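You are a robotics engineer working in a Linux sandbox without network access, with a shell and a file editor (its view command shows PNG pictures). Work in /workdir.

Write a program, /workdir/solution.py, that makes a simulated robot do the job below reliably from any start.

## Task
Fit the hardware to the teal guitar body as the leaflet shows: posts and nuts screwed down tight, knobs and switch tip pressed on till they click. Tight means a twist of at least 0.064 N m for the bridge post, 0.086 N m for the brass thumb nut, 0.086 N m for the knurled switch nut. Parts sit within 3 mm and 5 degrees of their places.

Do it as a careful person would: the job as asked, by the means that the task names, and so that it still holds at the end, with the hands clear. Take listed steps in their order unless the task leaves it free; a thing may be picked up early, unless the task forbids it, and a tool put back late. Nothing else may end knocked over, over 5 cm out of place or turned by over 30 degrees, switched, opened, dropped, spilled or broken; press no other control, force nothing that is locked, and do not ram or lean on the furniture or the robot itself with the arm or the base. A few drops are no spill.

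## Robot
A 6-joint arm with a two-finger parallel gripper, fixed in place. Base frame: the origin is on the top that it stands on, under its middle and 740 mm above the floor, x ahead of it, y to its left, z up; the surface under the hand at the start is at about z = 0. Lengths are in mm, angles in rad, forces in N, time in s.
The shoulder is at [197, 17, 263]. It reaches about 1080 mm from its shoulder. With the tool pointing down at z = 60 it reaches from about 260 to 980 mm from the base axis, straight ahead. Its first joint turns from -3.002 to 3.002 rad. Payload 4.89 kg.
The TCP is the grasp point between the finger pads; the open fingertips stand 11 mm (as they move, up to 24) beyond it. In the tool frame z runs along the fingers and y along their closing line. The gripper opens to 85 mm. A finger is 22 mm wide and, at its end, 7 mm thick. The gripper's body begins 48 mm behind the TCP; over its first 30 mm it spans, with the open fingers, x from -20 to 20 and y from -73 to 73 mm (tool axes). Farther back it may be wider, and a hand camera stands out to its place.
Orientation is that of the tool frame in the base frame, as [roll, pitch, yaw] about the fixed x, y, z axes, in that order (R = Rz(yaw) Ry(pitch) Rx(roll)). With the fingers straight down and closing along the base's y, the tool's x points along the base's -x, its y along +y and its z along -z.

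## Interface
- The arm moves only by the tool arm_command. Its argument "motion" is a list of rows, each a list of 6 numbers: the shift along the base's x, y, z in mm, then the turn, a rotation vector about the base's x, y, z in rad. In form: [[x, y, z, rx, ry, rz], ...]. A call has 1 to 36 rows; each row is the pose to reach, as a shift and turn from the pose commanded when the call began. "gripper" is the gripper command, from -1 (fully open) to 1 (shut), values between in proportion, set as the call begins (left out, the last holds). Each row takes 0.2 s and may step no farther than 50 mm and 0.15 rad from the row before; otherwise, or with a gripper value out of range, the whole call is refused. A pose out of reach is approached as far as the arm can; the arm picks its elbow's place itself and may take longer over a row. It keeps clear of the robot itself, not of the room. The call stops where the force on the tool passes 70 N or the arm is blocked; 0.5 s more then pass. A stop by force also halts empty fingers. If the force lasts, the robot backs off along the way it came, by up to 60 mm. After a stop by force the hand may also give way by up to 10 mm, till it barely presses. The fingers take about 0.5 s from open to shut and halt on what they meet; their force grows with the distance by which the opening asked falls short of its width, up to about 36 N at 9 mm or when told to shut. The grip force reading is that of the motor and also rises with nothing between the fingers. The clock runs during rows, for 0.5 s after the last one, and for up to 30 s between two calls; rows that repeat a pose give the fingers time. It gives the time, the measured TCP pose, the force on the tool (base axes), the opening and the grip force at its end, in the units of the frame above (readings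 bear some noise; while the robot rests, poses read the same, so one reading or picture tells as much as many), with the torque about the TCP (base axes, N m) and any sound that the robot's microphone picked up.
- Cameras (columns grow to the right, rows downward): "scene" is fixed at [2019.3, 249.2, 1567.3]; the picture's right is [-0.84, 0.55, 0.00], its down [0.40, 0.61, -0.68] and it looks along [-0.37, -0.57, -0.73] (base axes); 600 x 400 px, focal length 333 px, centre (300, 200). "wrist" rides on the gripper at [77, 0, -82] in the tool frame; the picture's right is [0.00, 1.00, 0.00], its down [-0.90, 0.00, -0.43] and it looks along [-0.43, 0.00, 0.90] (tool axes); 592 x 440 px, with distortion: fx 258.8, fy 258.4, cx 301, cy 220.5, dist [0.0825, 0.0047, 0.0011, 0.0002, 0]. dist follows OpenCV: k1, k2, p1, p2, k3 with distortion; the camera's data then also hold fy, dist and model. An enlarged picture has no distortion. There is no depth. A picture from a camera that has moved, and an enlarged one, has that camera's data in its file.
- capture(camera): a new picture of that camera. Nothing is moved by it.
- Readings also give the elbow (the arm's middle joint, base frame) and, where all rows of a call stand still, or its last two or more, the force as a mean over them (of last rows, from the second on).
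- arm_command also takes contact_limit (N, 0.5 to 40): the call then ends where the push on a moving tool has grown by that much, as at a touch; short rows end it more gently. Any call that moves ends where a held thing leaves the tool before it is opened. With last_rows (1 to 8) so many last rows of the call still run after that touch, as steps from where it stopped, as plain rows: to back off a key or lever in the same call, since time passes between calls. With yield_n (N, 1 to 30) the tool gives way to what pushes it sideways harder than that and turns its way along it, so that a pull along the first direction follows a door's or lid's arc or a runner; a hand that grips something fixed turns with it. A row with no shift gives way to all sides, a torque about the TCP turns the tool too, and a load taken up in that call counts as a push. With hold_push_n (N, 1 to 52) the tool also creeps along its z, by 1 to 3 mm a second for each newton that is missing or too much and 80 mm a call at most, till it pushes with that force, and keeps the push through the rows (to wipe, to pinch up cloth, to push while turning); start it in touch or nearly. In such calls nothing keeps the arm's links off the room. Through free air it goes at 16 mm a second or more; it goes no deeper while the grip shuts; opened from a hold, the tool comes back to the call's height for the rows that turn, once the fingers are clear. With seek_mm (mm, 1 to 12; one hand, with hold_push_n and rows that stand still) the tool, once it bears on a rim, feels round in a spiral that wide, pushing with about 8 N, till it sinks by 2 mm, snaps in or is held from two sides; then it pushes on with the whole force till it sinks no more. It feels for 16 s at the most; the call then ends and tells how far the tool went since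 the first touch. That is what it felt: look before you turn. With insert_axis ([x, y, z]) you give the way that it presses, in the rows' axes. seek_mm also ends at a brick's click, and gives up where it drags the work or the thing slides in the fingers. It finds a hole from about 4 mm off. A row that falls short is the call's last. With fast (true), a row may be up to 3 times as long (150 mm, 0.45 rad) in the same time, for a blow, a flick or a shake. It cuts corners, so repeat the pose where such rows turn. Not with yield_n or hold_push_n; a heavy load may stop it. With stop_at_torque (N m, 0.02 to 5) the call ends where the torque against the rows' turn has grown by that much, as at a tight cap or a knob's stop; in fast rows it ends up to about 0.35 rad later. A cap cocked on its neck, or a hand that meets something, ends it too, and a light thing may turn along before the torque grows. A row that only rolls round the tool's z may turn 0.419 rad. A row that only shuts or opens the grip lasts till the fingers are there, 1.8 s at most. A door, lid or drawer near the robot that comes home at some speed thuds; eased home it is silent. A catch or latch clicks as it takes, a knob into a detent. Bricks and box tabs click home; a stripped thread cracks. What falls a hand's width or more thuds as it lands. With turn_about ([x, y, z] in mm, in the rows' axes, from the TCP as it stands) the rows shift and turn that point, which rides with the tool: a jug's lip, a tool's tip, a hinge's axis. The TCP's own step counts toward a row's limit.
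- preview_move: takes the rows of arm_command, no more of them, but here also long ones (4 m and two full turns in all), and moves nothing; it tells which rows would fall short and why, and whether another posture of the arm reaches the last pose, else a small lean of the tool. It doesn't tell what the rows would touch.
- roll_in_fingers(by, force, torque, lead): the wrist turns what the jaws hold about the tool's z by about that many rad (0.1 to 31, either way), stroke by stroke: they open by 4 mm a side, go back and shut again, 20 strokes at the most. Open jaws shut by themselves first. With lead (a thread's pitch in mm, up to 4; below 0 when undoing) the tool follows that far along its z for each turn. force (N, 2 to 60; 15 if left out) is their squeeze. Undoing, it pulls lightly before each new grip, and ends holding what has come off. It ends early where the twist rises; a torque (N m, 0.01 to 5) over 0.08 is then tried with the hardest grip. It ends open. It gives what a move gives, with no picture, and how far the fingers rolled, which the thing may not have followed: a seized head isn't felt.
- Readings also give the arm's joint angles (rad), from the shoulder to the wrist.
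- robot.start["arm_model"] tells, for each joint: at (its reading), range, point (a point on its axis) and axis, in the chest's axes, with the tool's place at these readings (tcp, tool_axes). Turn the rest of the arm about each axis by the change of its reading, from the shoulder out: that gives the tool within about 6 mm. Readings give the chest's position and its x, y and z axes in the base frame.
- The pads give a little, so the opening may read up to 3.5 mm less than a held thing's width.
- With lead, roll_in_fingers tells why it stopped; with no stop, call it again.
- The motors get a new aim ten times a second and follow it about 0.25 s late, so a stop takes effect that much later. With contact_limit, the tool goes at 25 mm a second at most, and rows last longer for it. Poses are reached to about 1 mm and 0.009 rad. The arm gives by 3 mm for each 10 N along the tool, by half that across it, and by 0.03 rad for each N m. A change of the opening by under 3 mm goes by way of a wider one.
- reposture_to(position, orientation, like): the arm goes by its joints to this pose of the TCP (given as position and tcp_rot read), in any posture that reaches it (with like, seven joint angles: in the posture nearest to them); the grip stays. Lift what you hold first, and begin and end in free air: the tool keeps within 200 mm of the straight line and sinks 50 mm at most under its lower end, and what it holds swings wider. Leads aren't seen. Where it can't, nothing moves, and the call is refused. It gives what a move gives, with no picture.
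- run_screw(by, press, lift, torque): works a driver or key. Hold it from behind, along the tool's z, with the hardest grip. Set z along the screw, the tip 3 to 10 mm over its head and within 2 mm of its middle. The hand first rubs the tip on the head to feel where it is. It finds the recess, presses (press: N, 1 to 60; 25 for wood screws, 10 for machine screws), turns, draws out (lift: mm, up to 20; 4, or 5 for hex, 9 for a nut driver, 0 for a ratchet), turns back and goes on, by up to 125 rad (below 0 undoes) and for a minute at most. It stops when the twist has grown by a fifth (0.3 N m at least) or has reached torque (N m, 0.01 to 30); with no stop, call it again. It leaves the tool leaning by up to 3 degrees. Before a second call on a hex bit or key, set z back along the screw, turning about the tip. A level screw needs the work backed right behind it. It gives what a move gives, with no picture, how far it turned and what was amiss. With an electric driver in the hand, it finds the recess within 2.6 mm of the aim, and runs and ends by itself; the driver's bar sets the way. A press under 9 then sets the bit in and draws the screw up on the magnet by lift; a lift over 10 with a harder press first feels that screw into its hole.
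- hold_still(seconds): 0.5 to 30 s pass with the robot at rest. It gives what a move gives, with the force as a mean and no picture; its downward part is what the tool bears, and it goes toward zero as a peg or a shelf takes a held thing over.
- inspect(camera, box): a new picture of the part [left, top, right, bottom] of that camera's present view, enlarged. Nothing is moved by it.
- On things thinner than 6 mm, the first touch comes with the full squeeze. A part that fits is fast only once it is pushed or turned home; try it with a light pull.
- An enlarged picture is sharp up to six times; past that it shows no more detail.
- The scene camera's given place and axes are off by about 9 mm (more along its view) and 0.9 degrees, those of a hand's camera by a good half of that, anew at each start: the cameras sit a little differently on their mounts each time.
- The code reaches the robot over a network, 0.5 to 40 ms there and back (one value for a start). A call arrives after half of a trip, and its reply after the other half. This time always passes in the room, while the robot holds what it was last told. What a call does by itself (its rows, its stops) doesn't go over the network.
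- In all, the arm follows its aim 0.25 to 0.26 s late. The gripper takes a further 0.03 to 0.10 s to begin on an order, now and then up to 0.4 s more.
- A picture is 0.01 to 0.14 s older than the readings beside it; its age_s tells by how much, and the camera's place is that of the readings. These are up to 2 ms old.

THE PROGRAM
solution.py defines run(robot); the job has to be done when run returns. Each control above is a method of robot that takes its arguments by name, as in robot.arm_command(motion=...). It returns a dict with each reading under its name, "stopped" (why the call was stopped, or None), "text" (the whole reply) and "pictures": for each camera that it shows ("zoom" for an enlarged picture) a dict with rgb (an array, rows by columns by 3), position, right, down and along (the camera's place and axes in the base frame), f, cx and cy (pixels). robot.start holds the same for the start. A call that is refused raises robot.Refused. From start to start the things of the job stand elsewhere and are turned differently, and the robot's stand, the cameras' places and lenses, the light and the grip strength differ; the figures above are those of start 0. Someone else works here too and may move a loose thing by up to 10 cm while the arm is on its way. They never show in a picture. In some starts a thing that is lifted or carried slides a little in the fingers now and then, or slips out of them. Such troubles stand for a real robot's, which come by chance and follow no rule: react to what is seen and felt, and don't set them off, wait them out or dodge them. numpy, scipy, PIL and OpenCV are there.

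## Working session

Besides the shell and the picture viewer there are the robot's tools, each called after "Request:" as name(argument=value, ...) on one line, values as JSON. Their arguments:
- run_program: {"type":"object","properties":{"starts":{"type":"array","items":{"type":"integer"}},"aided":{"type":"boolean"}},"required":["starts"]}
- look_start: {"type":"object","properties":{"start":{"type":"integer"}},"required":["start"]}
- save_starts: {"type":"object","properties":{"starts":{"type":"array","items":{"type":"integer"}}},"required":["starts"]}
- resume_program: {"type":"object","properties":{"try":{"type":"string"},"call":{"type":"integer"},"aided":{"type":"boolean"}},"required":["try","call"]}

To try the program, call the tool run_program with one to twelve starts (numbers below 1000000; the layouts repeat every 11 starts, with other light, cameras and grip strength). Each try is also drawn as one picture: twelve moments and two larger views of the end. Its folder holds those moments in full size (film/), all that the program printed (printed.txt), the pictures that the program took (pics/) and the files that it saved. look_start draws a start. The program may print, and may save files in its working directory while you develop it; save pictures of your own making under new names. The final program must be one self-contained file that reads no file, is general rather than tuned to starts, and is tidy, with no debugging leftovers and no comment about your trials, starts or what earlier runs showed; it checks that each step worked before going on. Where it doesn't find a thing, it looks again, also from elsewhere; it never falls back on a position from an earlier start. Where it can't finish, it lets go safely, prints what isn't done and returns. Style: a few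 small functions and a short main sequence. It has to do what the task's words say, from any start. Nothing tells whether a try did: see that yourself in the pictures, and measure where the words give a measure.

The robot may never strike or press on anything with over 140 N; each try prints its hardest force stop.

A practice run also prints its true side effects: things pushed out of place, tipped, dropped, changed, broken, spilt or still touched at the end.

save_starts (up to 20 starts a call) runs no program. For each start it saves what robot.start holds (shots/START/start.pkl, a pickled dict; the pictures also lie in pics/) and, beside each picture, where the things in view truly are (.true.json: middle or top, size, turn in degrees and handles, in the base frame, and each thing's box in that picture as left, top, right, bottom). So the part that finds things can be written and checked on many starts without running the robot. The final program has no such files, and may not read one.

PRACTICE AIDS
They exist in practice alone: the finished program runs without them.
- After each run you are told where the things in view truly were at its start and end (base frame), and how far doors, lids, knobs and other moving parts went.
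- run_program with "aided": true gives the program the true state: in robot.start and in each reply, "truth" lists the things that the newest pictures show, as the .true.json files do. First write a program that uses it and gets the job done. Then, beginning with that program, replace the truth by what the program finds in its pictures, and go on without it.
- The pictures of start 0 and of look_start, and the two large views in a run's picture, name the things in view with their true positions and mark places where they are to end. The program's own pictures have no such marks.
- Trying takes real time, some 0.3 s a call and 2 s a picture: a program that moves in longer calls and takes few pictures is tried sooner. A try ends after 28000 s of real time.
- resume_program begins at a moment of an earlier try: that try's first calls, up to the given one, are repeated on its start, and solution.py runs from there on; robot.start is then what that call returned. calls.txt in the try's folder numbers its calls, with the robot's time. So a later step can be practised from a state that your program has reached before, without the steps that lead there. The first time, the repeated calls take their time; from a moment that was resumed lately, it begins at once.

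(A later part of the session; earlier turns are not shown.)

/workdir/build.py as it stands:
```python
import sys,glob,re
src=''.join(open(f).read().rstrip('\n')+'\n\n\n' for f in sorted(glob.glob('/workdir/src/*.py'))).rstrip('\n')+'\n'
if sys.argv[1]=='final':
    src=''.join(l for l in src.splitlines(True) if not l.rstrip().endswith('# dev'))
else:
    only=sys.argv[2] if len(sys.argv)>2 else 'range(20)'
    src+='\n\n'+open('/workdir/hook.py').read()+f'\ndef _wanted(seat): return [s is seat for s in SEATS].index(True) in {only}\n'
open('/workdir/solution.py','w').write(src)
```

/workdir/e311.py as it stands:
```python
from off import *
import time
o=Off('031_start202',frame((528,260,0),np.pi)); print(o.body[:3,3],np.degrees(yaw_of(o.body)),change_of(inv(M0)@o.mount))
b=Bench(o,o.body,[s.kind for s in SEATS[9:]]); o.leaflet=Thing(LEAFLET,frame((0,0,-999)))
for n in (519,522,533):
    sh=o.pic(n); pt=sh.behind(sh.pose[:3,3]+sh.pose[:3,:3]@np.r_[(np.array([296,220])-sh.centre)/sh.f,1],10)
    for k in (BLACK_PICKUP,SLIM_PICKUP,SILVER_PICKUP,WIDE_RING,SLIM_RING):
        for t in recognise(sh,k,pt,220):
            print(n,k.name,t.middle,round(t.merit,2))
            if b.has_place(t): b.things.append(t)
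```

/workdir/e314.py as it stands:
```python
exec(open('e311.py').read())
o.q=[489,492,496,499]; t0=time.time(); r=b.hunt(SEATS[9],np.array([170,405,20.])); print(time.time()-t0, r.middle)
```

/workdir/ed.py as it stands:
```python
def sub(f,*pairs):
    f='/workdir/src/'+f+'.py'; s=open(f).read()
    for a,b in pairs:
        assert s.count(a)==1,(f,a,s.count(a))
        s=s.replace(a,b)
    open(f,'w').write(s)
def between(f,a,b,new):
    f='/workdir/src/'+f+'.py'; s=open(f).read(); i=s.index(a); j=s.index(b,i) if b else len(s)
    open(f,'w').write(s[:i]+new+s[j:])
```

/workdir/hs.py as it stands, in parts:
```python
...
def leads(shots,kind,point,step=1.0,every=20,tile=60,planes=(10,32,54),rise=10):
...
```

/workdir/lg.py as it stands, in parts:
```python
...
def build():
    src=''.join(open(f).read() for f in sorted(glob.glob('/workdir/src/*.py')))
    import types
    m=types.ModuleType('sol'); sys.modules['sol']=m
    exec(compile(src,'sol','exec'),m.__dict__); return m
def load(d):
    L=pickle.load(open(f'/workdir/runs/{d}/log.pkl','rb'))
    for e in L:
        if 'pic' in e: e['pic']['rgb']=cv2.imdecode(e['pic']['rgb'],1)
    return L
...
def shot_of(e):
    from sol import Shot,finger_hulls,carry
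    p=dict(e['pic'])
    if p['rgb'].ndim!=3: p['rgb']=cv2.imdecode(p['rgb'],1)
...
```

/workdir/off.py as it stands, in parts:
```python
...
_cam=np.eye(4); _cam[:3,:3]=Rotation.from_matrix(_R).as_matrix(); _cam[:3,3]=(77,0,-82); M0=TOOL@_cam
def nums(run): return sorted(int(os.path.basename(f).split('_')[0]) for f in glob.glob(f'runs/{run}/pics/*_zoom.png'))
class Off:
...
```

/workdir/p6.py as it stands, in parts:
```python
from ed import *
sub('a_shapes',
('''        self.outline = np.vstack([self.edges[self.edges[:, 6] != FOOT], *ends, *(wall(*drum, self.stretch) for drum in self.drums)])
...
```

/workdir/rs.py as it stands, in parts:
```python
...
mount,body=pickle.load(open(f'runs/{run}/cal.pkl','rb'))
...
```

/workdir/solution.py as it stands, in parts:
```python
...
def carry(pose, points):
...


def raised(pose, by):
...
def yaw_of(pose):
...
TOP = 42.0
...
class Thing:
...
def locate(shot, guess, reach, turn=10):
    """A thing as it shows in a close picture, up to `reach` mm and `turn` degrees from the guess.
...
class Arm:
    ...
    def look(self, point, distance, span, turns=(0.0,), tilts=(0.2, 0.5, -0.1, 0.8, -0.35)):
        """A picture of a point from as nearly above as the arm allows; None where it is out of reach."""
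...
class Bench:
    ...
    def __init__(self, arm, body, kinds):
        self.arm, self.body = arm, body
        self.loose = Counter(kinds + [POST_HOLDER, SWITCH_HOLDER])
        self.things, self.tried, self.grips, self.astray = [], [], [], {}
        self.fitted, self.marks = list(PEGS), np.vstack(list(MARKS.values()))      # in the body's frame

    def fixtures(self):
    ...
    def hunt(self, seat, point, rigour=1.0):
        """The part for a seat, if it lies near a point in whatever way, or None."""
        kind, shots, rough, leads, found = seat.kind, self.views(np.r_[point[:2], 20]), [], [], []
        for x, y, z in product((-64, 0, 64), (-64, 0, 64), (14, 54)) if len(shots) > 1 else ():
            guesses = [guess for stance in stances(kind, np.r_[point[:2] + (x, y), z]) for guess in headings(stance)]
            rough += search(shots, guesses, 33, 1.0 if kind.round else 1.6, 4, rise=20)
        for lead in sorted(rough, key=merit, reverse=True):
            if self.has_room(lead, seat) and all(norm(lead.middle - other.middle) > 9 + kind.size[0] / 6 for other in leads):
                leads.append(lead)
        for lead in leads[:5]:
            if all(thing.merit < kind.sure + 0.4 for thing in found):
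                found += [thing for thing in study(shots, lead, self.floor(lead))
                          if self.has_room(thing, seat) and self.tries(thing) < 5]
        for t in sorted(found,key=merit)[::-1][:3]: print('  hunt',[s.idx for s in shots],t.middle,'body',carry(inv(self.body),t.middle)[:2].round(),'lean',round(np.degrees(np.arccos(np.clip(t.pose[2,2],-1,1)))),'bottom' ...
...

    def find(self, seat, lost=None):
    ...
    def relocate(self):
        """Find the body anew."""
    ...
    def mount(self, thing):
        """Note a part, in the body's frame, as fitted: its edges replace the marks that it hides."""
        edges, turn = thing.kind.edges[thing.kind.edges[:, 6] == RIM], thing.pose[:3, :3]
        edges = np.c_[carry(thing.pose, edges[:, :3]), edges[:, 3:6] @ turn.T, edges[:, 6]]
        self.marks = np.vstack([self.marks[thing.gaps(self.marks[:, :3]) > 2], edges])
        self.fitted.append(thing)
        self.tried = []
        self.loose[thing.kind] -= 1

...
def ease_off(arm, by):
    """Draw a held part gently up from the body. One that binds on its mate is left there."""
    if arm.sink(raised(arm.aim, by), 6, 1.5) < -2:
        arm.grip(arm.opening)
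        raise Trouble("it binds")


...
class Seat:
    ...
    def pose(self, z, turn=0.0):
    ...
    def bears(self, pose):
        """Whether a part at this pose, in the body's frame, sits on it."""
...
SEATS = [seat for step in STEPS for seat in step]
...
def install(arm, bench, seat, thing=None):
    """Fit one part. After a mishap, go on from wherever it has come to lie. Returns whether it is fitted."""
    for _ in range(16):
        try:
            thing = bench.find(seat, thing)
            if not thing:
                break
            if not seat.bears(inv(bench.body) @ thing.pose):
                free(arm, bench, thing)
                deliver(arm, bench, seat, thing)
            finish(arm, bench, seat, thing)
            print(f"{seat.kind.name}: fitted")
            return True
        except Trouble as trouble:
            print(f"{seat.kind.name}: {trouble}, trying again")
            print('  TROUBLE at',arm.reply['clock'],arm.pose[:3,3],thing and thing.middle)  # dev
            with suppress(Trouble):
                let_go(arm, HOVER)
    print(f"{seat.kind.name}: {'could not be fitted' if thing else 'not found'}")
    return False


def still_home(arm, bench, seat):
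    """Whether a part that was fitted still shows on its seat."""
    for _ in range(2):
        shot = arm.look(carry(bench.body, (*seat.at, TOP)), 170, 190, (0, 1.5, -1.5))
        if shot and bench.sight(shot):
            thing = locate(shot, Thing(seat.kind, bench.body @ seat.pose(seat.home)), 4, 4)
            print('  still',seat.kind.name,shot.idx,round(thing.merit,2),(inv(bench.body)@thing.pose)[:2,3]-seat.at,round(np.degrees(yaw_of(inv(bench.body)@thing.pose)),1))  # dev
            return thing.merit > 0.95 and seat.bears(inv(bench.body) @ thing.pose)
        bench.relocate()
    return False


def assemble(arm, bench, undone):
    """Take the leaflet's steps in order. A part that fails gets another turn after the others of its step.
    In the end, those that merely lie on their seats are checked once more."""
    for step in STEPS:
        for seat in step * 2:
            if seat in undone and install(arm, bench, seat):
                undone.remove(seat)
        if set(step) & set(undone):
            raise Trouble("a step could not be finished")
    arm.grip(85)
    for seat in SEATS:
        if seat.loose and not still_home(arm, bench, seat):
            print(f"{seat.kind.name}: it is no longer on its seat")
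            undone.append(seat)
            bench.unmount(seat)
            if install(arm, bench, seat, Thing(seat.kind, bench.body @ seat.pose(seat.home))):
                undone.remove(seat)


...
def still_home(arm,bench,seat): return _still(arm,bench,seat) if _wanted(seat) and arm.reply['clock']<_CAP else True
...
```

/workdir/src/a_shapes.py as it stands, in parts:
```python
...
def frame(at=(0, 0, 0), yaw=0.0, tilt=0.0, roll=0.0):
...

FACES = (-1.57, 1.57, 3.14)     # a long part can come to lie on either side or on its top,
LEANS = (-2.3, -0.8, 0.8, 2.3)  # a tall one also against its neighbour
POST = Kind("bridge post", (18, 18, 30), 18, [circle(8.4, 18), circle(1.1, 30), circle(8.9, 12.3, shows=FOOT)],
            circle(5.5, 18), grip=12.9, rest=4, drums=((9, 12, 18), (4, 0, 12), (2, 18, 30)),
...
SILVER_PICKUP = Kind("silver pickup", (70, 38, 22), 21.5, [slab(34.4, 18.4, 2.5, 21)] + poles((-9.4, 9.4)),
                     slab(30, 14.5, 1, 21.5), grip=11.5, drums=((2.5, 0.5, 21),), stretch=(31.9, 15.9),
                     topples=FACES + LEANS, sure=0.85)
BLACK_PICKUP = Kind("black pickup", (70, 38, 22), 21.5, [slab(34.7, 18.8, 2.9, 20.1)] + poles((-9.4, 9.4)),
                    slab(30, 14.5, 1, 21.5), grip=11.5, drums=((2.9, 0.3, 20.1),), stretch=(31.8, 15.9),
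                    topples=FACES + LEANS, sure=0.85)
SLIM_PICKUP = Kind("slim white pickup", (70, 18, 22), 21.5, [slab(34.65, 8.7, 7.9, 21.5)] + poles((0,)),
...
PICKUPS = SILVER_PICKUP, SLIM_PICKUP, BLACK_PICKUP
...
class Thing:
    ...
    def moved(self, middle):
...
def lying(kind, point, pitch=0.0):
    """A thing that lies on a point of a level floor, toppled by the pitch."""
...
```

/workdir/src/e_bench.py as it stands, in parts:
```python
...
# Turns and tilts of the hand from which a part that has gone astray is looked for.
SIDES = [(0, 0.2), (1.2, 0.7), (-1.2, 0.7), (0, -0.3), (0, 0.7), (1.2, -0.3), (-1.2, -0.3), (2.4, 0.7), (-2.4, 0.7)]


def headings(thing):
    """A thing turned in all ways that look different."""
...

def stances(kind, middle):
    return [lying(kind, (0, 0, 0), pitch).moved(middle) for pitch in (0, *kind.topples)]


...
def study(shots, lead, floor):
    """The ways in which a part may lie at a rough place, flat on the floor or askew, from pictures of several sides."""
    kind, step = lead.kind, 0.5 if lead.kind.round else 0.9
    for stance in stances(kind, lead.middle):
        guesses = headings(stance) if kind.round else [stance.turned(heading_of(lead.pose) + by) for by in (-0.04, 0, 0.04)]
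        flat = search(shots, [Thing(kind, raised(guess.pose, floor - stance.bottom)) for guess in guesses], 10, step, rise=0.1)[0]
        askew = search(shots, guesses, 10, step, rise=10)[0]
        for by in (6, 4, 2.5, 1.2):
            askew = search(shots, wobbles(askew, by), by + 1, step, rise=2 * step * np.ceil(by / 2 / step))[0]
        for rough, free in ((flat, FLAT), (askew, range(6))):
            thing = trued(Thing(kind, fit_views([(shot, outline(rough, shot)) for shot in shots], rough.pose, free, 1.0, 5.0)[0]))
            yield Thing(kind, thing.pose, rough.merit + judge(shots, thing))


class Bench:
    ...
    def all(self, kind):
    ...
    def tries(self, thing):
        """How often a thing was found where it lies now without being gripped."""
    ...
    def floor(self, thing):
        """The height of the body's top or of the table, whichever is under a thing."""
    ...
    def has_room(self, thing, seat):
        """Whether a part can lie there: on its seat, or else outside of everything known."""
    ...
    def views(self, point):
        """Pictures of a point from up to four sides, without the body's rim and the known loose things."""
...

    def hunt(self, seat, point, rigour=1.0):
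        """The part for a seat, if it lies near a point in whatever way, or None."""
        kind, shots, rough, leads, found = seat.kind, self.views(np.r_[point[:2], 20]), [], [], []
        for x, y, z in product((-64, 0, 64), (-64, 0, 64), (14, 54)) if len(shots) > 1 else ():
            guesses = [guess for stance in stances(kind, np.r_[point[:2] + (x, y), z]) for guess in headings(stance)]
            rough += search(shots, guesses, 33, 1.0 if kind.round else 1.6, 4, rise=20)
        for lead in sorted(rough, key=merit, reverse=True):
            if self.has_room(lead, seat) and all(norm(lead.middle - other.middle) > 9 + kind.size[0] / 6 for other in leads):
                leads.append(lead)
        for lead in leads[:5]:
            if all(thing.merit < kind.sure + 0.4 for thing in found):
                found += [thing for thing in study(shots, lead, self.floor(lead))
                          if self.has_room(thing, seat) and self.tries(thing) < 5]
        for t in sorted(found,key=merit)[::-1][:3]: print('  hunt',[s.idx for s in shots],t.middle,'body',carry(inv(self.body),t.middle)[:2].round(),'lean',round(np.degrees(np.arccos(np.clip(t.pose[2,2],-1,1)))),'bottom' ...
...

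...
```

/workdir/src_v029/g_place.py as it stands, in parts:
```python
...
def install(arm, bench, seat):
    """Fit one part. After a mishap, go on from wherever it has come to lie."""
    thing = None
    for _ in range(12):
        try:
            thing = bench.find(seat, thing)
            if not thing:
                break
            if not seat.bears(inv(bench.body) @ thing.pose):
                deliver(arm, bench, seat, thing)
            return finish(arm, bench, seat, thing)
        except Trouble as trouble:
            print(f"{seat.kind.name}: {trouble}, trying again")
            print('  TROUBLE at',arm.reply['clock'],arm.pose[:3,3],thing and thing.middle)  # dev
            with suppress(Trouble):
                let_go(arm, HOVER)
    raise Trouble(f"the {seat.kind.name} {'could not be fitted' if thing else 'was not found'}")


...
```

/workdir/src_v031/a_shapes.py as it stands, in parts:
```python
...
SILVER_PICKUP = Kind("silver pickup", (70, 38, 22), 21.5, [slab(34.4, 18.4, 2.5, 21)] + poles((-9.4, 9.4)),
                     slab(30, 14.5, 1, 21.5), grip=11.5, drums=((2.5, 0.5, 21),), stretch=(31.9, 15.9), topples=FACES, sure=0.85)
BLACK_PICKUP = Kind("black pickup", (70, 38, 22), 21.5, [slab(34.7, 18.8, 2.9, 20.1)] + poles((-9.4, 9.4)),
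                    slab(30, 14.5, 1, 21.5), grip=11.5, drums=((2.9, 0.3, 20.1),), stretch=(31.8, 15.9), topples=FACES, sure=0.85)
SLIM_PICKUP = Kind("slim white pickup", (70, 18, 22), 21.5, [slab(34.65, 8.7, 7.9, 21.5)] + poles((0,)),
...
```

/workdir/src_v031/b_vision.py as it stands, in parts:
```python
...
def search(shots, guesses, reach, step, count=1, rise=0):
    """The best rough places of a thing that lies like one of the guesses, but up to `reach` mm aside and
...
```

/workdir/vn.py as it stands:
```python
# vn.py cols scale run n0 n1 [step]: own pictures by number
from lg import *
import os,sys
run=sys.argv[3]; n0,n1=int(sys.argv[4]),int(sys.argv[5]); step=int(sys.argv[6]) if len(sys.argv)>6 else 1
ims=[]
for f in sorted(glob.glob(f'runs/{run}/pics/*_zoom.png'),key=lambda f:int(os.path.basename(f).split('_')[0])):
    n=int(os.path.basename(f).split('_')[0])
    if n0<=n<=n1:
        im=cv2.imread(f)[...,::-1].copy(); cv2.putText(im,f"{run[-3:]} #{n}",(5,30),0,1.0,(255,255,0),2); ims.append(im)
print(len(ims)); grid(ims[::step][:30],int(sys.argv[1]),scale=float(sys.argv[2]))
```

```bash
cd /workdir && python - <<'E'
from ed import *
sub('a_shapes',('''on either side or on its top,
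LEANS = (-2.3, -0.8, 0.8, 2.3)  # a tall one also against its neighbour
''','''on either side or on its top
'''),
('''stretch=(31.9, 15.9),
                     topples=FACES + LEANS, sure=0.85)''','''stretch=(31.9, 15.9), topples=FACES, sure=0.85)'''),
('''stretch=(31.8, 15.9),
                    topples=FACES + LEANS, sure=0.85)''','''stretch=(31.8, 15.9), topples=FACES, sure=0.85)'''))
sub('e_bench',('''def stances(kind, middle):
    return [lying(kind, (0, 0, 0), pitch).moved(middle) for pitch in (0, *kind.topples)]''',
'''def stances(kind, middle, leans=()):
    return [lying(kind, (0, 0, 0), pitch).moved(middle) for pitch in (0, *kind.topples, *leans)]'''),
('''    for stance in stances(kind, lead.middle):
''','''    for stance in stances(kind, lead.middle, LEANS if kind in PICKUPS else ()):
'''),
('''(2.4, 0.7), (-2.4, 0.7)]
''','''(2.4, 0.7), (-2.4, 0.7)]
# The angles from upright at which a pickup may lean on its neighbour.
LEANS = (-2.3, -0.8, 0.8, 2.3)
'''))
between('e_bench','    def hunt(','        for t in sorted(found','''    def leads(self, seat, shots, point):
        """Rough places of the part for a seat: first the best one close to a point, then those farther round."""
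        kind, rough, given, cells = seat.kind, [], [], sorted(product((-64, 0, 64), repeat=2), key=norm)
        for some, count in ((cells[:1], 1), (cells[1:], 5)):
            for cell, z in product(some, (14, 54)):
                guesses = [guess for stance in stances(kind, np.r_[point[:2] + cell, z]) for guess in headings(stance)]
                rough += search(shots, guesses, 33, 1.0 if kind.round else 1.6, 4, rise=20)
            for lead in sorted(rough, key=merit, reverse=True):
                apart = all(norm(lead.middle - other.middle) > 9 + kind.size[0] / 6 for other in given)
                if len(given) < count and apart and self.has_room(lead, seat):
                    given.append(lead)
                    yield lead

    def hunt(self, seat, point, rigour=1.0):
        """The part for a seat, if it lies near a point in whatever way, or None."""
        kind, shots, found = seat.kind, self.views(np.r_[point[:2], 20]), []
        for lead in self.leads(seat, shots, point) if len(shots) > 1 else ():
            found += [thing for thing in study(shots, lead, self.floor(lead))
                      if self.has_room(thing, seat) and self.tries(thing) < 5]
            if any(thing.merit > kind.sure + 0.4 for thing in found):
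                break
''')
E
(OMP_NUM_THREADS=1 OPENBLAS_NUM_THREADS=1 timeout 500 python hn.py "[163,164,165,166]" > h1.txt 2>&1 &) ; (OMP_NUM_THREADS=1 OPENBLAS_NUM_THREADS=1 timeout 500 python hn.py "[171,172,173,167]" > h2.txt 2>&1 &) ; head -8 runs/031_start200/printed.txt runs/031_start207/printed.txt; for r in 200 207; do ls runs/031_start$r/pics | grep png | sed 's/_zoom.png//' | sort -n | tr '\n' ' ' | cut -c1-260; echo; done
```

```text
==> runs/031_start200/printed.txt <==
bridge post: fitted
bridge post: fitted
tailpiece: the fingers met something on their way down, trying again
tailpiece: fitted
brass thumb nut: fitted
brass thumb nut: fitted
jack cup: fitted
saddle bridge: fitted

==> runs/031_start207/printed.txt <==
bridge post: fitted
bridge post: fitted
tailpiece: the fingers met something on their way down, trying again
tailpiece: fitted
brass thumb nut: fitted
brass thumb nut: fitted
jack cup: fitted
saddle bridge: fitted
000_scene.png 000_wrist.png 005 008 012 016 020 023 029 033 037 042 055 059 065 069 075 078 083 096 101 108 110 115 118 132 137 139 148 153 156 160 163 179 204 211 214 219 226 231 233 237 240 249 253 259 261 266 269 283 289 291 295 298 314 318 320 324 327 335 

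000_scene.png 000_wrist.png 005 008 012 016 020 023 029 033 037 042 055 059 065 069 076 081 083 088 091 106 112 114 118 121 137 160 167 171 176 182 186 188 193 196 205 209 214 216 220 223 237 241 243 247 250 265 272 274 278 281 289 294 298 300 304 307 315 360 
```

```bash
cd /workdir && python vn.py 4 0.55 031_start200 179 237; cp v/a.png v/b.png;  python vn.py 4 0.55 031_start207 137 193; python -c "
import cv2,numpy as np
a=cv2.imread('v/b.png');b=cv2.imread('v/a.png')
cv2.imwrite('v/a.png',np.vstack([a[:484],b[:484]]))"
```

```text
9
9
```

View /workdir/v/a.png

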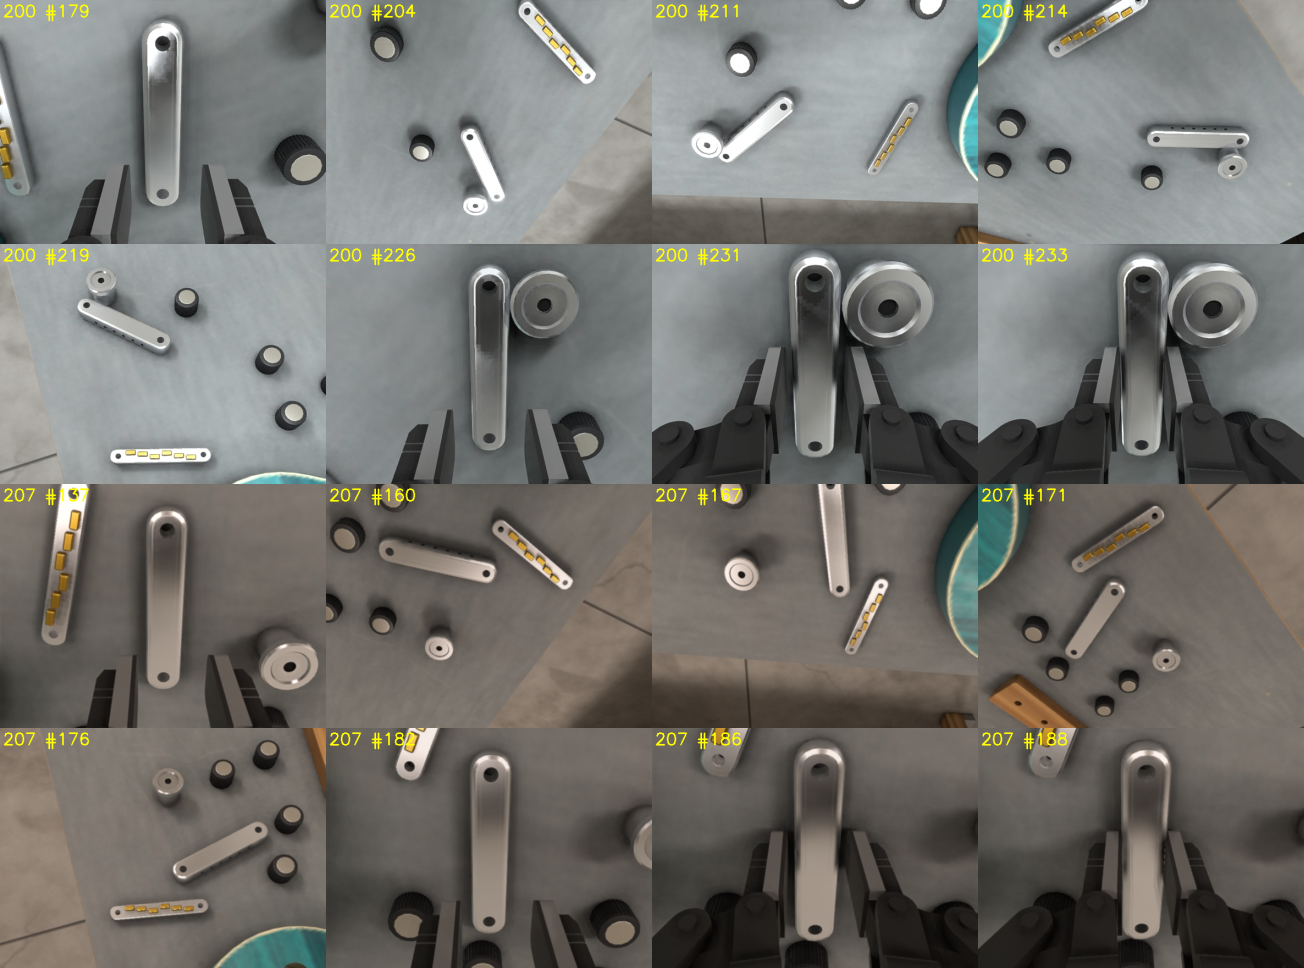

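```bash
cd /workdir && sleep 240; cat h1.txt h2.txt
```

```text
163 21 silver pickup      near 180 d1.2 z0.3 ['lean 1.15', 'lean 1.13', 'lean 1.13'] 62 s
163 27 silver pickup      near 90 d0.9 z42.8 ['lean 1.33', 'lean 1.31', 'lean 0.81'] 11 s
163 33 silver pickup      near 0 d0.5 z41.9 ['lean 1.54', 'lean 1.45', 'lean 1.27'] 11 s
163 44 slim white pickup  near 0 d0.7 z0.4 ['lean 1.69', 'lean 1.69', 'lean 1.65'] 10 s
163 51 slim white pickup  near 11 d0.2 z32.1 ['lean 1.8', 'lean 1.8', 'lean 1.79'] 10 s
163 64 wide pickup ring   near 13 d0.7 z41.8 ['lean 1.67', 'lean 1.67', 'lean 1.13'] 5 s
163 77 slim pickup ring   near 0 d0.8 z41.9 ['lean 1.7', 'lean 1.68', 'lean 1.68'] 5 s
164 17 silver pickup      near 90 d0.8 z-0.1 ['lean 1.31', 'lean 0.84', 'lean 0.77'] 11 s
164 23 silver pickup      near 180 d0.9 z41.3 ['lean 1.17', 'lean 1.16', 'lean 1.15'] 65 s
164 29 silver pickup      near 90 d1.4 z42.6 ['lean 1.4', 'lean 1.34', 'lean 0.84'] 11 s
164 35 silver pickup      near 0 d0.4 z41.9 ['lean 1.58', 'lean 1.54', 'lean 1.37'] 11 s
164 48 slim white pickup  near 90 d0.7 z-0.4 ['lean 1.78', 'lean 1.78', 'lean 1.77'] 9 s
164 54 slim white pickup  near 0 d0.6 z42.3 ['lean 1.78', 'lean 1.77', 'lean 1.71'] 9 s
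171 21 bridge post        near 0 d0.9 z42.2 ['lean 1.18', 'lean 1.18', 'lean 1.18'] 4 s
171 33 tailpiece          near 17 d0.6 z41.6 ['lean 1.42', 'lean 0.91'] 3 s
171 46 brass thumb nut    near 0 d0.5 z-0.1 ['lean 1.26', 'lean 1.25', 'lean 0.97'] 6 s
171 61 control knob       near 0 d0.6 z0.5 ['lean 1.33', 'lean 1.23', 'lean 0.96'] 9 s
172 18 silver pickup      far  180 d0.7 z-0.5 ['lean 1.32', 'lean 1.31', 'lean 1.04'] 40 s
172 24 silver pickup      near 90 d0.2 z41.9 ['lean 1.34', 'lean 1.17', 'lean 0.85'] 11 s
172 40 silver pickup      far  90 None ['lean 0.47', 'lean 0.45', 'lean 0.42'] 65 s
172 44 silver pickup      far  90 None ['lean 0.45', 'lean 0.43', 'lean 0.42'] 64 s
```

```bash
cd /workdir && pkill -f hn.py; python - <<'E'
from off import *
o=Off('031_start209',frame((310,-480,0),np.pi/2)); print(o.body[:3,3])
E
tail -3 runs/031_start209/calls.txt; python rs.py 031_start209 20 "global _CAP; _CAP=arm.reply['clock']+500
leaflet(); bench.relocate(); bench.survey=bench.survey
undone=[]; assemble(arm,bench,undone); print(undone); _last_look(arm,bench)"; python -c "import solution"
```

```text
[ 310.55 -480.47    0.09]
822 1649.9 s arm_command
823 1652.0 s arm_command
824 1653.5 s arm_command
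```

Request:
resume_program(try="031_start209", call=824, aided=false)

```text
start 209: the program ran to its end; ended at 2230 s after 386 calls; force stops 0; side effects: none; picture: runs/036_start209/film.png
truly, at the start (base frame, mm): black pickup middle [426.0, -169.0, 11.0], turned 95.0 degrees; wide pickup ring middle [313.0, -147.0, 4.0], turned 88.0 degrees; slim white pickup middle [452.0, -58.0, 11.0], turned 97.0 degrees; slim pickup ring middle [341.0, -81.0, 4.0], turned 97.0 degrees; silver pickup middle [425.0, 6.0, 11.0], turned 87.0 degrees; wide pickup ring middle [296.0, -17.0, 4.0], turned 82.0 degrees; saddle bridge middle [423.0, -689.0, 6.0], turned 98.0 degrees; tailpiece middle [397.0, -754.0, 6.0], turned 71.0 degrees; jack cup middle [465.0, -813.0, 13.0], turned 116.0 degrees; teal guitar body middle [312.0, -429.0, 35.0], turned 90.0 degrees
truly, at the end (base frame, mm): black pickup middle [296.0, -338.0, 43.0], turned 96.0 degrees; wide pickup ring middle [297.0, -337.0, 46.0], turned 96.0 degrees; slim white pickup middle [301.0, -393.0, 43.0], turned 96.0 degrees; slim pickup ring middle [301.0, -393.0, 46.0], turned 96.0 degrees; silver pickup middle [307.0, -449.0, 43.0], turned 96.0 degrees; wide pickup ring middle [307.0, -448.0, 46.0], turned 96.0 degrees; saddle bridge middle [313.0, -498.0, 56.0], turned 96.0 degrees; tailpiece middle [316.0, -543.0, 52.0], turned 96.0 degrees; jack cup middle [495.0, -782.0, 13.0], turned 128.0 degrees; switch disc middle [213.0, -322.0, 43.0], turned 33.0 degrees; bridge post middle [349.0, -494.0, 47.0], turned 106.0 degrees; bridge post middle [275.0, -502.0, 47.0], turned 106.0 degrees; brass thumb nut middle [276.0, -548.0, 63.0], turned 88.0 degrees; brass thumb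 nut middle [358.0, -539.0, 63.0], turned 89.0 degrees; control knob middle [433.0, -519.0, 53.0], turned 35.0 degrees; control knob middle [416.0, -469.0, 53.0], turned 118.0 degrees
........................................................................................................................................................................................................................................................................................................................................................................................................................................................................................................................................................................................................................................................................................................................................................................................................................................................................................................................................................................................................................................................................................................................................................................................................................................................................................................................................................................................................................................................................................................................................................................................................................................................................................................................................................................................................................................................................................................................................................................................................................................................................................................................................................................................................................................................................................................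...........................................................................................................................................................................................................................................................................................
```

```bash
cd /workdir && grep -v "^\.\.\." runs/036_start209/printed.txt | cut -c1-170 | head -120; ls -la --time-style=full-iso runs/036_start209 | head; pgrep -fa python; uptime
```

```text
  relocate [ 312.73 -497.43    0.09] 96.19620371484002 0.6638165177204582
  body 3 [-1.51  1.86] 0.71 0.39 [ 311.04 -499.13] 96.91
  relocate [ 312.23 -497.48    0.09] 96.27439837852869 0.6598228772207888
  body 6 [-1.51  1.64] 0.7 0.42 [ 310.76 -499.16] 96.98
  relocate [ 312.8  -497.4     0.09] 96.17660859950101 0.6785408151993815
jack cup: it is no longer on its seat
===== jack cup (-114, -52) 1695.1
  hunt [9, 10, 11, 12] [ 341.87 -558.31   44.55] body [-64. -22.] lean 73 bottom 30.5 0.68
  hunt [9, 10, 11, 12] [ 339.05 -562.5    54.81] body [-68. -19.] lean 79 bottom 41.9 0.55
  hunt [9, 10, 11, 12] [ 338.88 -562.56   54.81] body [-68. -19.] lean 79 bottom 41.9 0.55
survey [('switch parts holder', [192.6, -73.0, 0.0], np.float64(1.79)), ('post holder', [157.1, -788.2, 0.0], np.float64(1.78))]
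  missing ['jack cup']
  hunt [21, 22, 23, 24] [ 344.11 -563.62   63.14] body [-69. -24.] lean 75 bottom 49.5 0.59
  hunt [21, 22, 23, 24] [ 338.61 -562.73   54.81] body [-68. -19.] lean 79 bottom 41.9 0.56
  hunt [21, 22, 23, 24] [ 338.78 -562.7    54.81] body [-68. -19.] lean 79 bottom 41.9 0.55
  hunt [25, 26, 27, 28] [ 484.22 -542.6    51.81] body [ -63. -166.] lean 81 bottom 38.7 0.43
  hunt [25, 26, 27, 28] [ 548.62 -687.76   86.98] body [-215. -214.] lean 73 bottom 73.1 0.37
  hunt [25, 26, 27, 28] [ 486.71 -576.27   12.81] body [ -97. -164.] lean 79 bottom -0.1 0.33
  hunt [29, 30, 31, 32] [ 338.75 -454.1    55.51] body [ 40. -30.] lean 90 bottom 41.0 0.82
  hunt [29, 30, 31, 32] [ 337.1  -455.86   54.81] body [ 39. -29.] lean 79 bottom 41.9 0.55
  hunt [29, 30, 31, 32] [ 389.   -424.61   60.7 ] body [ 64. -84.] lean 98 bottom 44.5 0.5
  grip 28.4 of 28.4 yaw -174 tilt -0.37 [15.98  0.   36.53] clear 133
  measure 33 [-12.08  -3.11  -0.  ] 8.68 0.47
jack cup: it is not where it was expected, trying again
  TROUBLE at 1882.7 [ 383.8 -448.9  127. ] [ 338.75 -454.1    55.51]
  hunt [34, 35, 36, 37] [ 317.79 -395.34   63.3 ] body [101. -16.] lean 74 bottom 49.6 0.83
  hunt [34, 35, 36, 37] [ 325.13 -475.67   67.38] body [ 20. -15.] lean 79 bottom 54.4 0.74
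  hunt [34, 35, 36, 37] [ 320.09 -419.28   83.02] body [ 77. -16.] lean 83 bottom 69.5 0.71
  grip 6.0 of 6.0 yaw -84 tilt -0.37 [11.94 -0.   40.4 ] clear 28
  measure 38 [9.57 3.73 0.  ] 11.95 0.41
jack cup: it is not where it was expected, trying again
  TROUBLE at 1925.8 [ 312.4 -352.5  139.6] [ 317.79 -395.34   63.3 ]
  hunt [39, 40, 41, 42] [ 296.28 -393.26   70.79] body [105.   5.] lean 90 bottom 56.3 0.67
  hunt [39, 40, 41, 42] [ 307.65 -391.24   66.94] body [106.  -6.] lean 90 bottom 52.4 0.65
  hunt [39, 40, 41, 42] [ 280.77 -393.98   53.99] body [106.  21.] lean 139 bottom 34.9 0.62
survey [('post holder', [157.3, -788.2, 0.0], np.float64(1.85)), ('switch parts holder', [192.5, -73.4, 0.0], np.float64(1.78))]
  missing ['jack cup']
  hunt [51, 52, 53, 54] [ 304.36 -392.38   69.81] body [105.  -3.] lean 90 bottom 55.3 0.67
  hunt [51, 52, 53, 54] [ 318.66 -389.56   67.35] body [107. -17.] lean 90 bottom 52.9 0.65
  hunt [51, 52, 53, 54] [ 324.55 -388.62   54.81] body [107. -23.] lean 79 bottom 41.9 0.57
  hunt [55, 56, 57, 58] [ 446.77 -487.82   48.73] body [  -5. -134.] lean 73 bottom 34.8 0.45
  hunt [55, 56, 57, 58] [ 441.21 -478.96   54.81] body [   5. -130.] lean 79 bottom 41.9 0.44
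  hunt [55, 56, 57, 58] [ 418.11 -353.2    49.63] body [ 132. -120.] lean 66 bottom 34.7 0.39
  hunt [59, 60, 61, 62] [ 308.31 -297.32   49.19] body [199. -17.] lean 60 bottom 33.6 0.7
  hunt [59, 60, 61, 62] [ 355.02 -331.73   57.58] body [160. -60.] lean 80 bottom 44.5 0.57
  hunt [59, 60, 61, 62] [ 329.84 -277.95   55.8 ] body [216. -41.] lean 90 bottom 41.3 0.56
  hunt [63, 64, 65, 66] [ 276.15 -303.48   43.36] body [197.  16.] lean 81 bottom 30.2 0.77
  hunt [63, 64, 65, 66] [ 276.1  -303.46   43.5 ] body [197.  16.] lean 81 bottom 30.3 0.76
  hunt [63, 64, 65, 66] [ 271.99 -300.56   54.81] body [200.  19.] lean 79 bottom 41.9 0.58
jack cup: there is no way to grip it, trying again
  TROUBLE at 2142.9 [ 215.8 -242.2  230.3] [ 276.15 -303.48   43.36]
  hunt [67, 68, 69, 70] [ 238.21 -314.26   85.13] body [190.  54.] lean 72 bottom 71.0 0.74
  hunt [67, 68, 69, 70] [ 243.93 -343.05   58.23] body [161.  52.] lean 80 bottom 45.2 0.62
  hunt [67, 68, 69, 70] [ 273.99 -301.85   54.81] body [199.  18.] lean 79 bottom 41.9 0.58
survey [('switch parts holder', [193.2, -73.3, 0.0], np.float64(1.84)), ('post holder', [157.3, -788.0, 0.0], np.float64(1.76))]
  missing ['jack cup']
jack cup: not found
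[Seat(kind=Kind(name='jack cup', size=(29, 29, 25.4), face=25, edges=array([[ 3.21,  0.53, 24.2 , ...,  0.16,  0.  ,  0.  ],
       [ 2.96,  1.34, 24.2 , ...,  0.41,  0.  ,  0.  ],
       [ 2.51,  2.06, 24.2 , ...,  0.63,  0.  ,  0.  ],
       ...,
       [14.25, -2.03, 24.4 , ..., -0.14,  0.  ,  1.  ],
       [14.36, -1.04, 24.4 , ..., -0.07,  0.  ,  1.  ],
       [14.39, -0.03, 24.4 , ..., -0.  ,  0.  ,  1.  ]], shape=(316, 7)), paint=array([[ 5.96,  0.7 , 24.  ],
       [ 5.75,  1.7 , 24.  ],
       [ 5.38,  2.65, 24.  ],
       [ 4.86,  3.52, 24.  ],
       [ 4.19,  4.29, 24.  ],
       [ 3.41,  4.94, 24.  ],
       [ 2.52,  5.44, 24.  ],
       [ 1.57,  5.79, 24.  ],
       [ 0.57,  5.97, 24.  ],
       [-0.45,  5.98, 24.  ],
       [-1.45,  5.82, 24.  ],
       [-2.42,  5.49, 24.  ],
       [-3.31,  5.  , 24.  ],
       [-4.11,  4.37, 24.  ],
       [-4.79,  3.61, 24.  ],
       [-5.33,  2.75, 24.  ],
       [-5.72,  1.81, 24.  ],
       [-5.94,  0.82, 24.  ],
       [-6.  , -0.2 , 24.  ],
       [-5.87, -1.21, 24.  ],
       [-5.59, -2.18, 24.  ],
       [-5.14, -3.09, 24.  ],
       [-4.54, -3.92, 24.  ],
       [-3.81, -4.63, 24.  ],
       [-2.98, -5.21, 24.  ],
       [-2.05, -5.64, 24.  ],
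       [-1.07, -5.9 , 24.  ],
       [-0.06, -6.  , 24.  ],
       [ 0.96, -5.92, 24.  ],
       [ 1.94, -5.67, 24.  ],
       [ 2.87, -5.26, 24.  ],
       [ 3.72, -4.7 , 24.  ],
       [ 4.46, -4.01, 24.  ],
       [ 5.08, -3.19, 24.  ],
       [ 5.54, -2.29, 24.  ],
       [ 5.85, -1.32, 24.  ],
       [ 5.99, -0.31, 24.  ]]), hue='plain', grip=15.5, rest=0.0, drums=((14.5, 20, 25.4), (10.7, 0, 20)), stretch=(0, 0), topples=(1.38, 3.14), sure=0.75), at=(-114, -52

total 27124
drwxr-xr-x   4 agent agent     4096 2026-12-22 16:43:19.298832621 +0000 .
drwxr-xr-x 114 agent agent     4096 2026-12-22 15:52:26.954686700 +0000 ..
-rw-r--r--   1 agent agent    29422 1970-01-01 00:00:00.000000000 +0000 calls.txt
-rw-r--r--   1 agent agent    81011 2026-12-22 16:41:59.726659112 +0000 cmd.pkl
drwxr-xr-x   2 agent agent     4096 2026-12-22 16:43:19.254832619 +0000 film
-rw-r--r--   1 agent agent  1491580 1970-01-01 00:00:00.000000000 +0000 film.png
-rw-r--r--   1 agent agent 26048561 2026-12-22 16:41:59.722828817 +0000 log.pkl
drwxr-xr-x   2 agent agent     4096 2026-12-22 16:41:59.618953571 +0000 pics
-rw-r--r--   1 agent agent     9284 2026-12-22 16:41:59.722828817 +0000 printed.txt
 16:53:39 up  4:53,  0 users,  load average: 0.04, 0.03, 0.07
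```

```bash
cd /workdir && python - <<'E'
from ed import *
between('g_place','def still_home','def assemble','''def still_home(arm, bench, seat):
    """Whether a part that was fitted still shows on its seat, if need be after the body is found anew."""
    for again in (False, True):
        if again:
            bench.relocate()
        shot = arm.look(carry(bench.body, (*seat.at, TOP)), 215, 200, (0, 1.5, -1.5))
        thing = shot and locate(shot, Thing(seat.kind, bench.body @ seat.pose(seat.home)), 4, 4)
        print('  still',seat.kind.name,shot.idx,round(thing.merit,2),(inv(bench.body)@thing.pose)[:2,3]-seat.at,round(np.degrees(yaw_of(inv(bench.body)@thing.pose)),1))  # dev
        if thing and thing.merit > 0.95 and seat.bears(inv(bench.body) @ thing.pose):
            return True
    return False


''')
sub('g_place',('for _ in range(16):','for _ in range(12):'))
sub('f_pick',('raised(arm.aim, by), 6, 1.5)','raised(arm.aim, by), 10, 1.5)'))
sub('e_bench',
('''self.astray = [], [], [], {}
''','''self.astray = [], [], [], {}
        self.patience = PATIENCE
'''),
('''LEANS = (-2.3, -0.8, 0.8, 2.3)
''','''LEANS = (-2.3, -0.8, 0.8, 2.3)
PATIENCE = 18   # searches in vain after which a part is given up
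'''),
('''        kind, shots, found = seat.kind, self.views(np.r_[point[:2], 20]), []
''','''        kind, shots, found = seat.kind, self.views(np.r_[point[:2], 20]) if self.patience > 0 else [], []
'''),
('''        return max((thing for thing in found if thing.merit > rigour * kind.sure), key=self.credit, default=None)
''','''        found = [thing for thing in found if thing.merit > rigour * kind.sure]
        self.patience -= not found
        return max(found, key=self.credit, default=None)
'''),
('''        self.fitted.append(thing)
        self.tried = []
''','''        self.fitted.append(thing)
        self.tried, self.patience = [], PATIENCE
'''))
E
cat > e317.py <<'E'
from lg import *
import re
S=build(); from sol import *
for run in ('027_start143','027_start152'):
    L=pickle.load(open(f'runs/{run}/log.pkl','rb')); t=open(f'runs/{run}/printed.txt').read()
    m=re.findall(r'  body \d+ \[.*?\] \S+ \S+ \[(.*?)\] (\S+)',t)[-1]; body=frame((*map(float,m[0].split()),0.2),np.radians(float(m[1])))
    sh=shot_of(L[-1]); print(run,L[-1]['tag'])
    for seat in SEATS:
        if seat.loose:
            th=locate(sh,Thing(seat.kind,body@seat.pose(seat.home)),4,4); print('  ',seat.kind.name,round(th.merit,2),(inv(body)@th.pose)[:2,3]-seat.at,seat.bears(inv(body)@th.pose))
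E
python e317.py; python e314.py | tail -2; python build.py final; python -c "import solution"; python -m pyflakes solution.py 2>/dev/null; awk 'length>132' solution.py | wc -l; wc -l solution.py; sed -n '/^def install/,$p' solution.py
```

```text
027_start143 look<_last_look
   jack cup 1.77 [-1.05 -0.04] True
   saddle bridge 1.58 [-0.86  0.38] True
   silver pickup 1.78 [-0.72 -0.34] True
   slim white pickup 1.87 [-0.64 -0.18] True
   black pickup 1.73 [-0.66  0.02] True
   wide pickup ring 1.77 [-0.58 -0.29] True
   slim pickup ring 1.75 [-1.06  0.08] True
   wide pickup ring 1.8 [-0.94  0.33] True
027_start152 look<_last_look
   jack cup 1.72 [-0.01 -1.04] True
   saddle bridge 1.61 [-1.13 -0.47] True
   silver pickup 1.74 [-0.27 -0.28] True
   slim white pickup 1.9 [-0.34  0.88] True
   black pickup 1.65 [-0.46  0.41] True
   wide pickup ring 1.67 [-0.65 -0.1 ] True
   slim pickup ring 1.78 [0.03 0.36] True
   wide pickup ring 1.87 [-0.19  0.23] True
  hunt [489, 492, 496, 499] [167.83 413.12  21.4 ] body [ 363. -151.] lean 132 bottom -0.1 0.96
65.99475359916687 [166.69 413.06  21.23]
0
1515 solution.py
def install(arm, bench, seat, thing=None):
    """Fit one part. After a mishap, go on from wherever it has come to lie. Returns whether it is fitted."""
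    for _ in range(12):
        try:
            thing = bench.find(seat, thing)
            if not thing:
                break
            if not seat.bears(inv(bench.body) @ thing.pose):
                free(arm, bench, thing)
                deliver(arm, bench, seat, thing)
            finish(arm, bench, seat, thing)
            print(f"{seat.kind.name}: fitted")
            return True
        except Trouble as trouble:
            print(f"{seat.kind.name}: {trouble}, trying again")
            with suppress(Trouble):
                let_go(arm, HOVER)
    print(f"{seat.kind.name}: {'could not be fitted' if thing else 'not found'}")
    return False


def still_home(arm, bench, seat):
    """Whether a part that was fitted still shows on its seat, if need be after the body is found anew."""
    for again in (False, True):
        if again:
            bench.relocate()
        shot = arm.look(carry(bench.body, (*seat.at, TOP)), 215, 200, (0, 1.5, -1.5))
        thing = shot and locate(shot, Thing(seat.kind, bench.body @ seat.pose(seat.home)), 4, 4)
        if thing and thing.merit > 0.95 and seat.bears(inv(bench.body) @ thing.pose):
            return True
    return False


def assemble(arm, bench, undone):
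    """Take the leaflet's steps in order. A part that fails gets another turn after the others of its step.
    In the end, those that merely lie on their seats are checked once more."""
    for step in STEPS:
        for seat in step * 2:
            if seat in undone and install(arm, bench, seat):
                undone.remove(seat)
        if set(step) & set(undone):
            raise Trouble("a step could not be finished")
    arm.grip(85)
    for seat in SEATS:
        if seat.loose and not still_home(arm, bench, seat):
            print(f"{seat.kind.name}: it is no longer on its seat")
            undone.append(seat)
            bench.unmount(seat)
            if install(arm, bench, seat, Thing(seat.kind, bench.body @ seat.pose(seat.home))):
                undone.remove(seat)


def run(robot):
    arm, undone = Arm(robot), list(SEATS)
    try:
        body = find_body(arm)
        arm.rear = body[:3, 1]
        arm.leaflet = find_leaflet(arm, body)
        bench = Bench(arm, calibrate(arm, body), [seat.kind for seat in SEATS])
        assemble(arm, bench, undone)
    except (Trouble, robot.Refused) as trouble:
        print(f"Stopped: {trouble}")
    with suppress(Trouble, robot.Refused):
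        arm.lift(max(CRUISE - arm.pose[2, 3], 10), 30)
    print(f"Not fitted: {', '.join(seat.kind.name for seat in undone)}" if undone else "All parts are fitted")
```

```bash
cd /workdir && cp -r src src_v037 && cp solution.py sol_037.py && wc -l solution.py && python -c "import solution" && ls runs | tail -5
```

```text
1515 solution.py
032_start209
033_start209
034_start202
035_start202
036_start209
```

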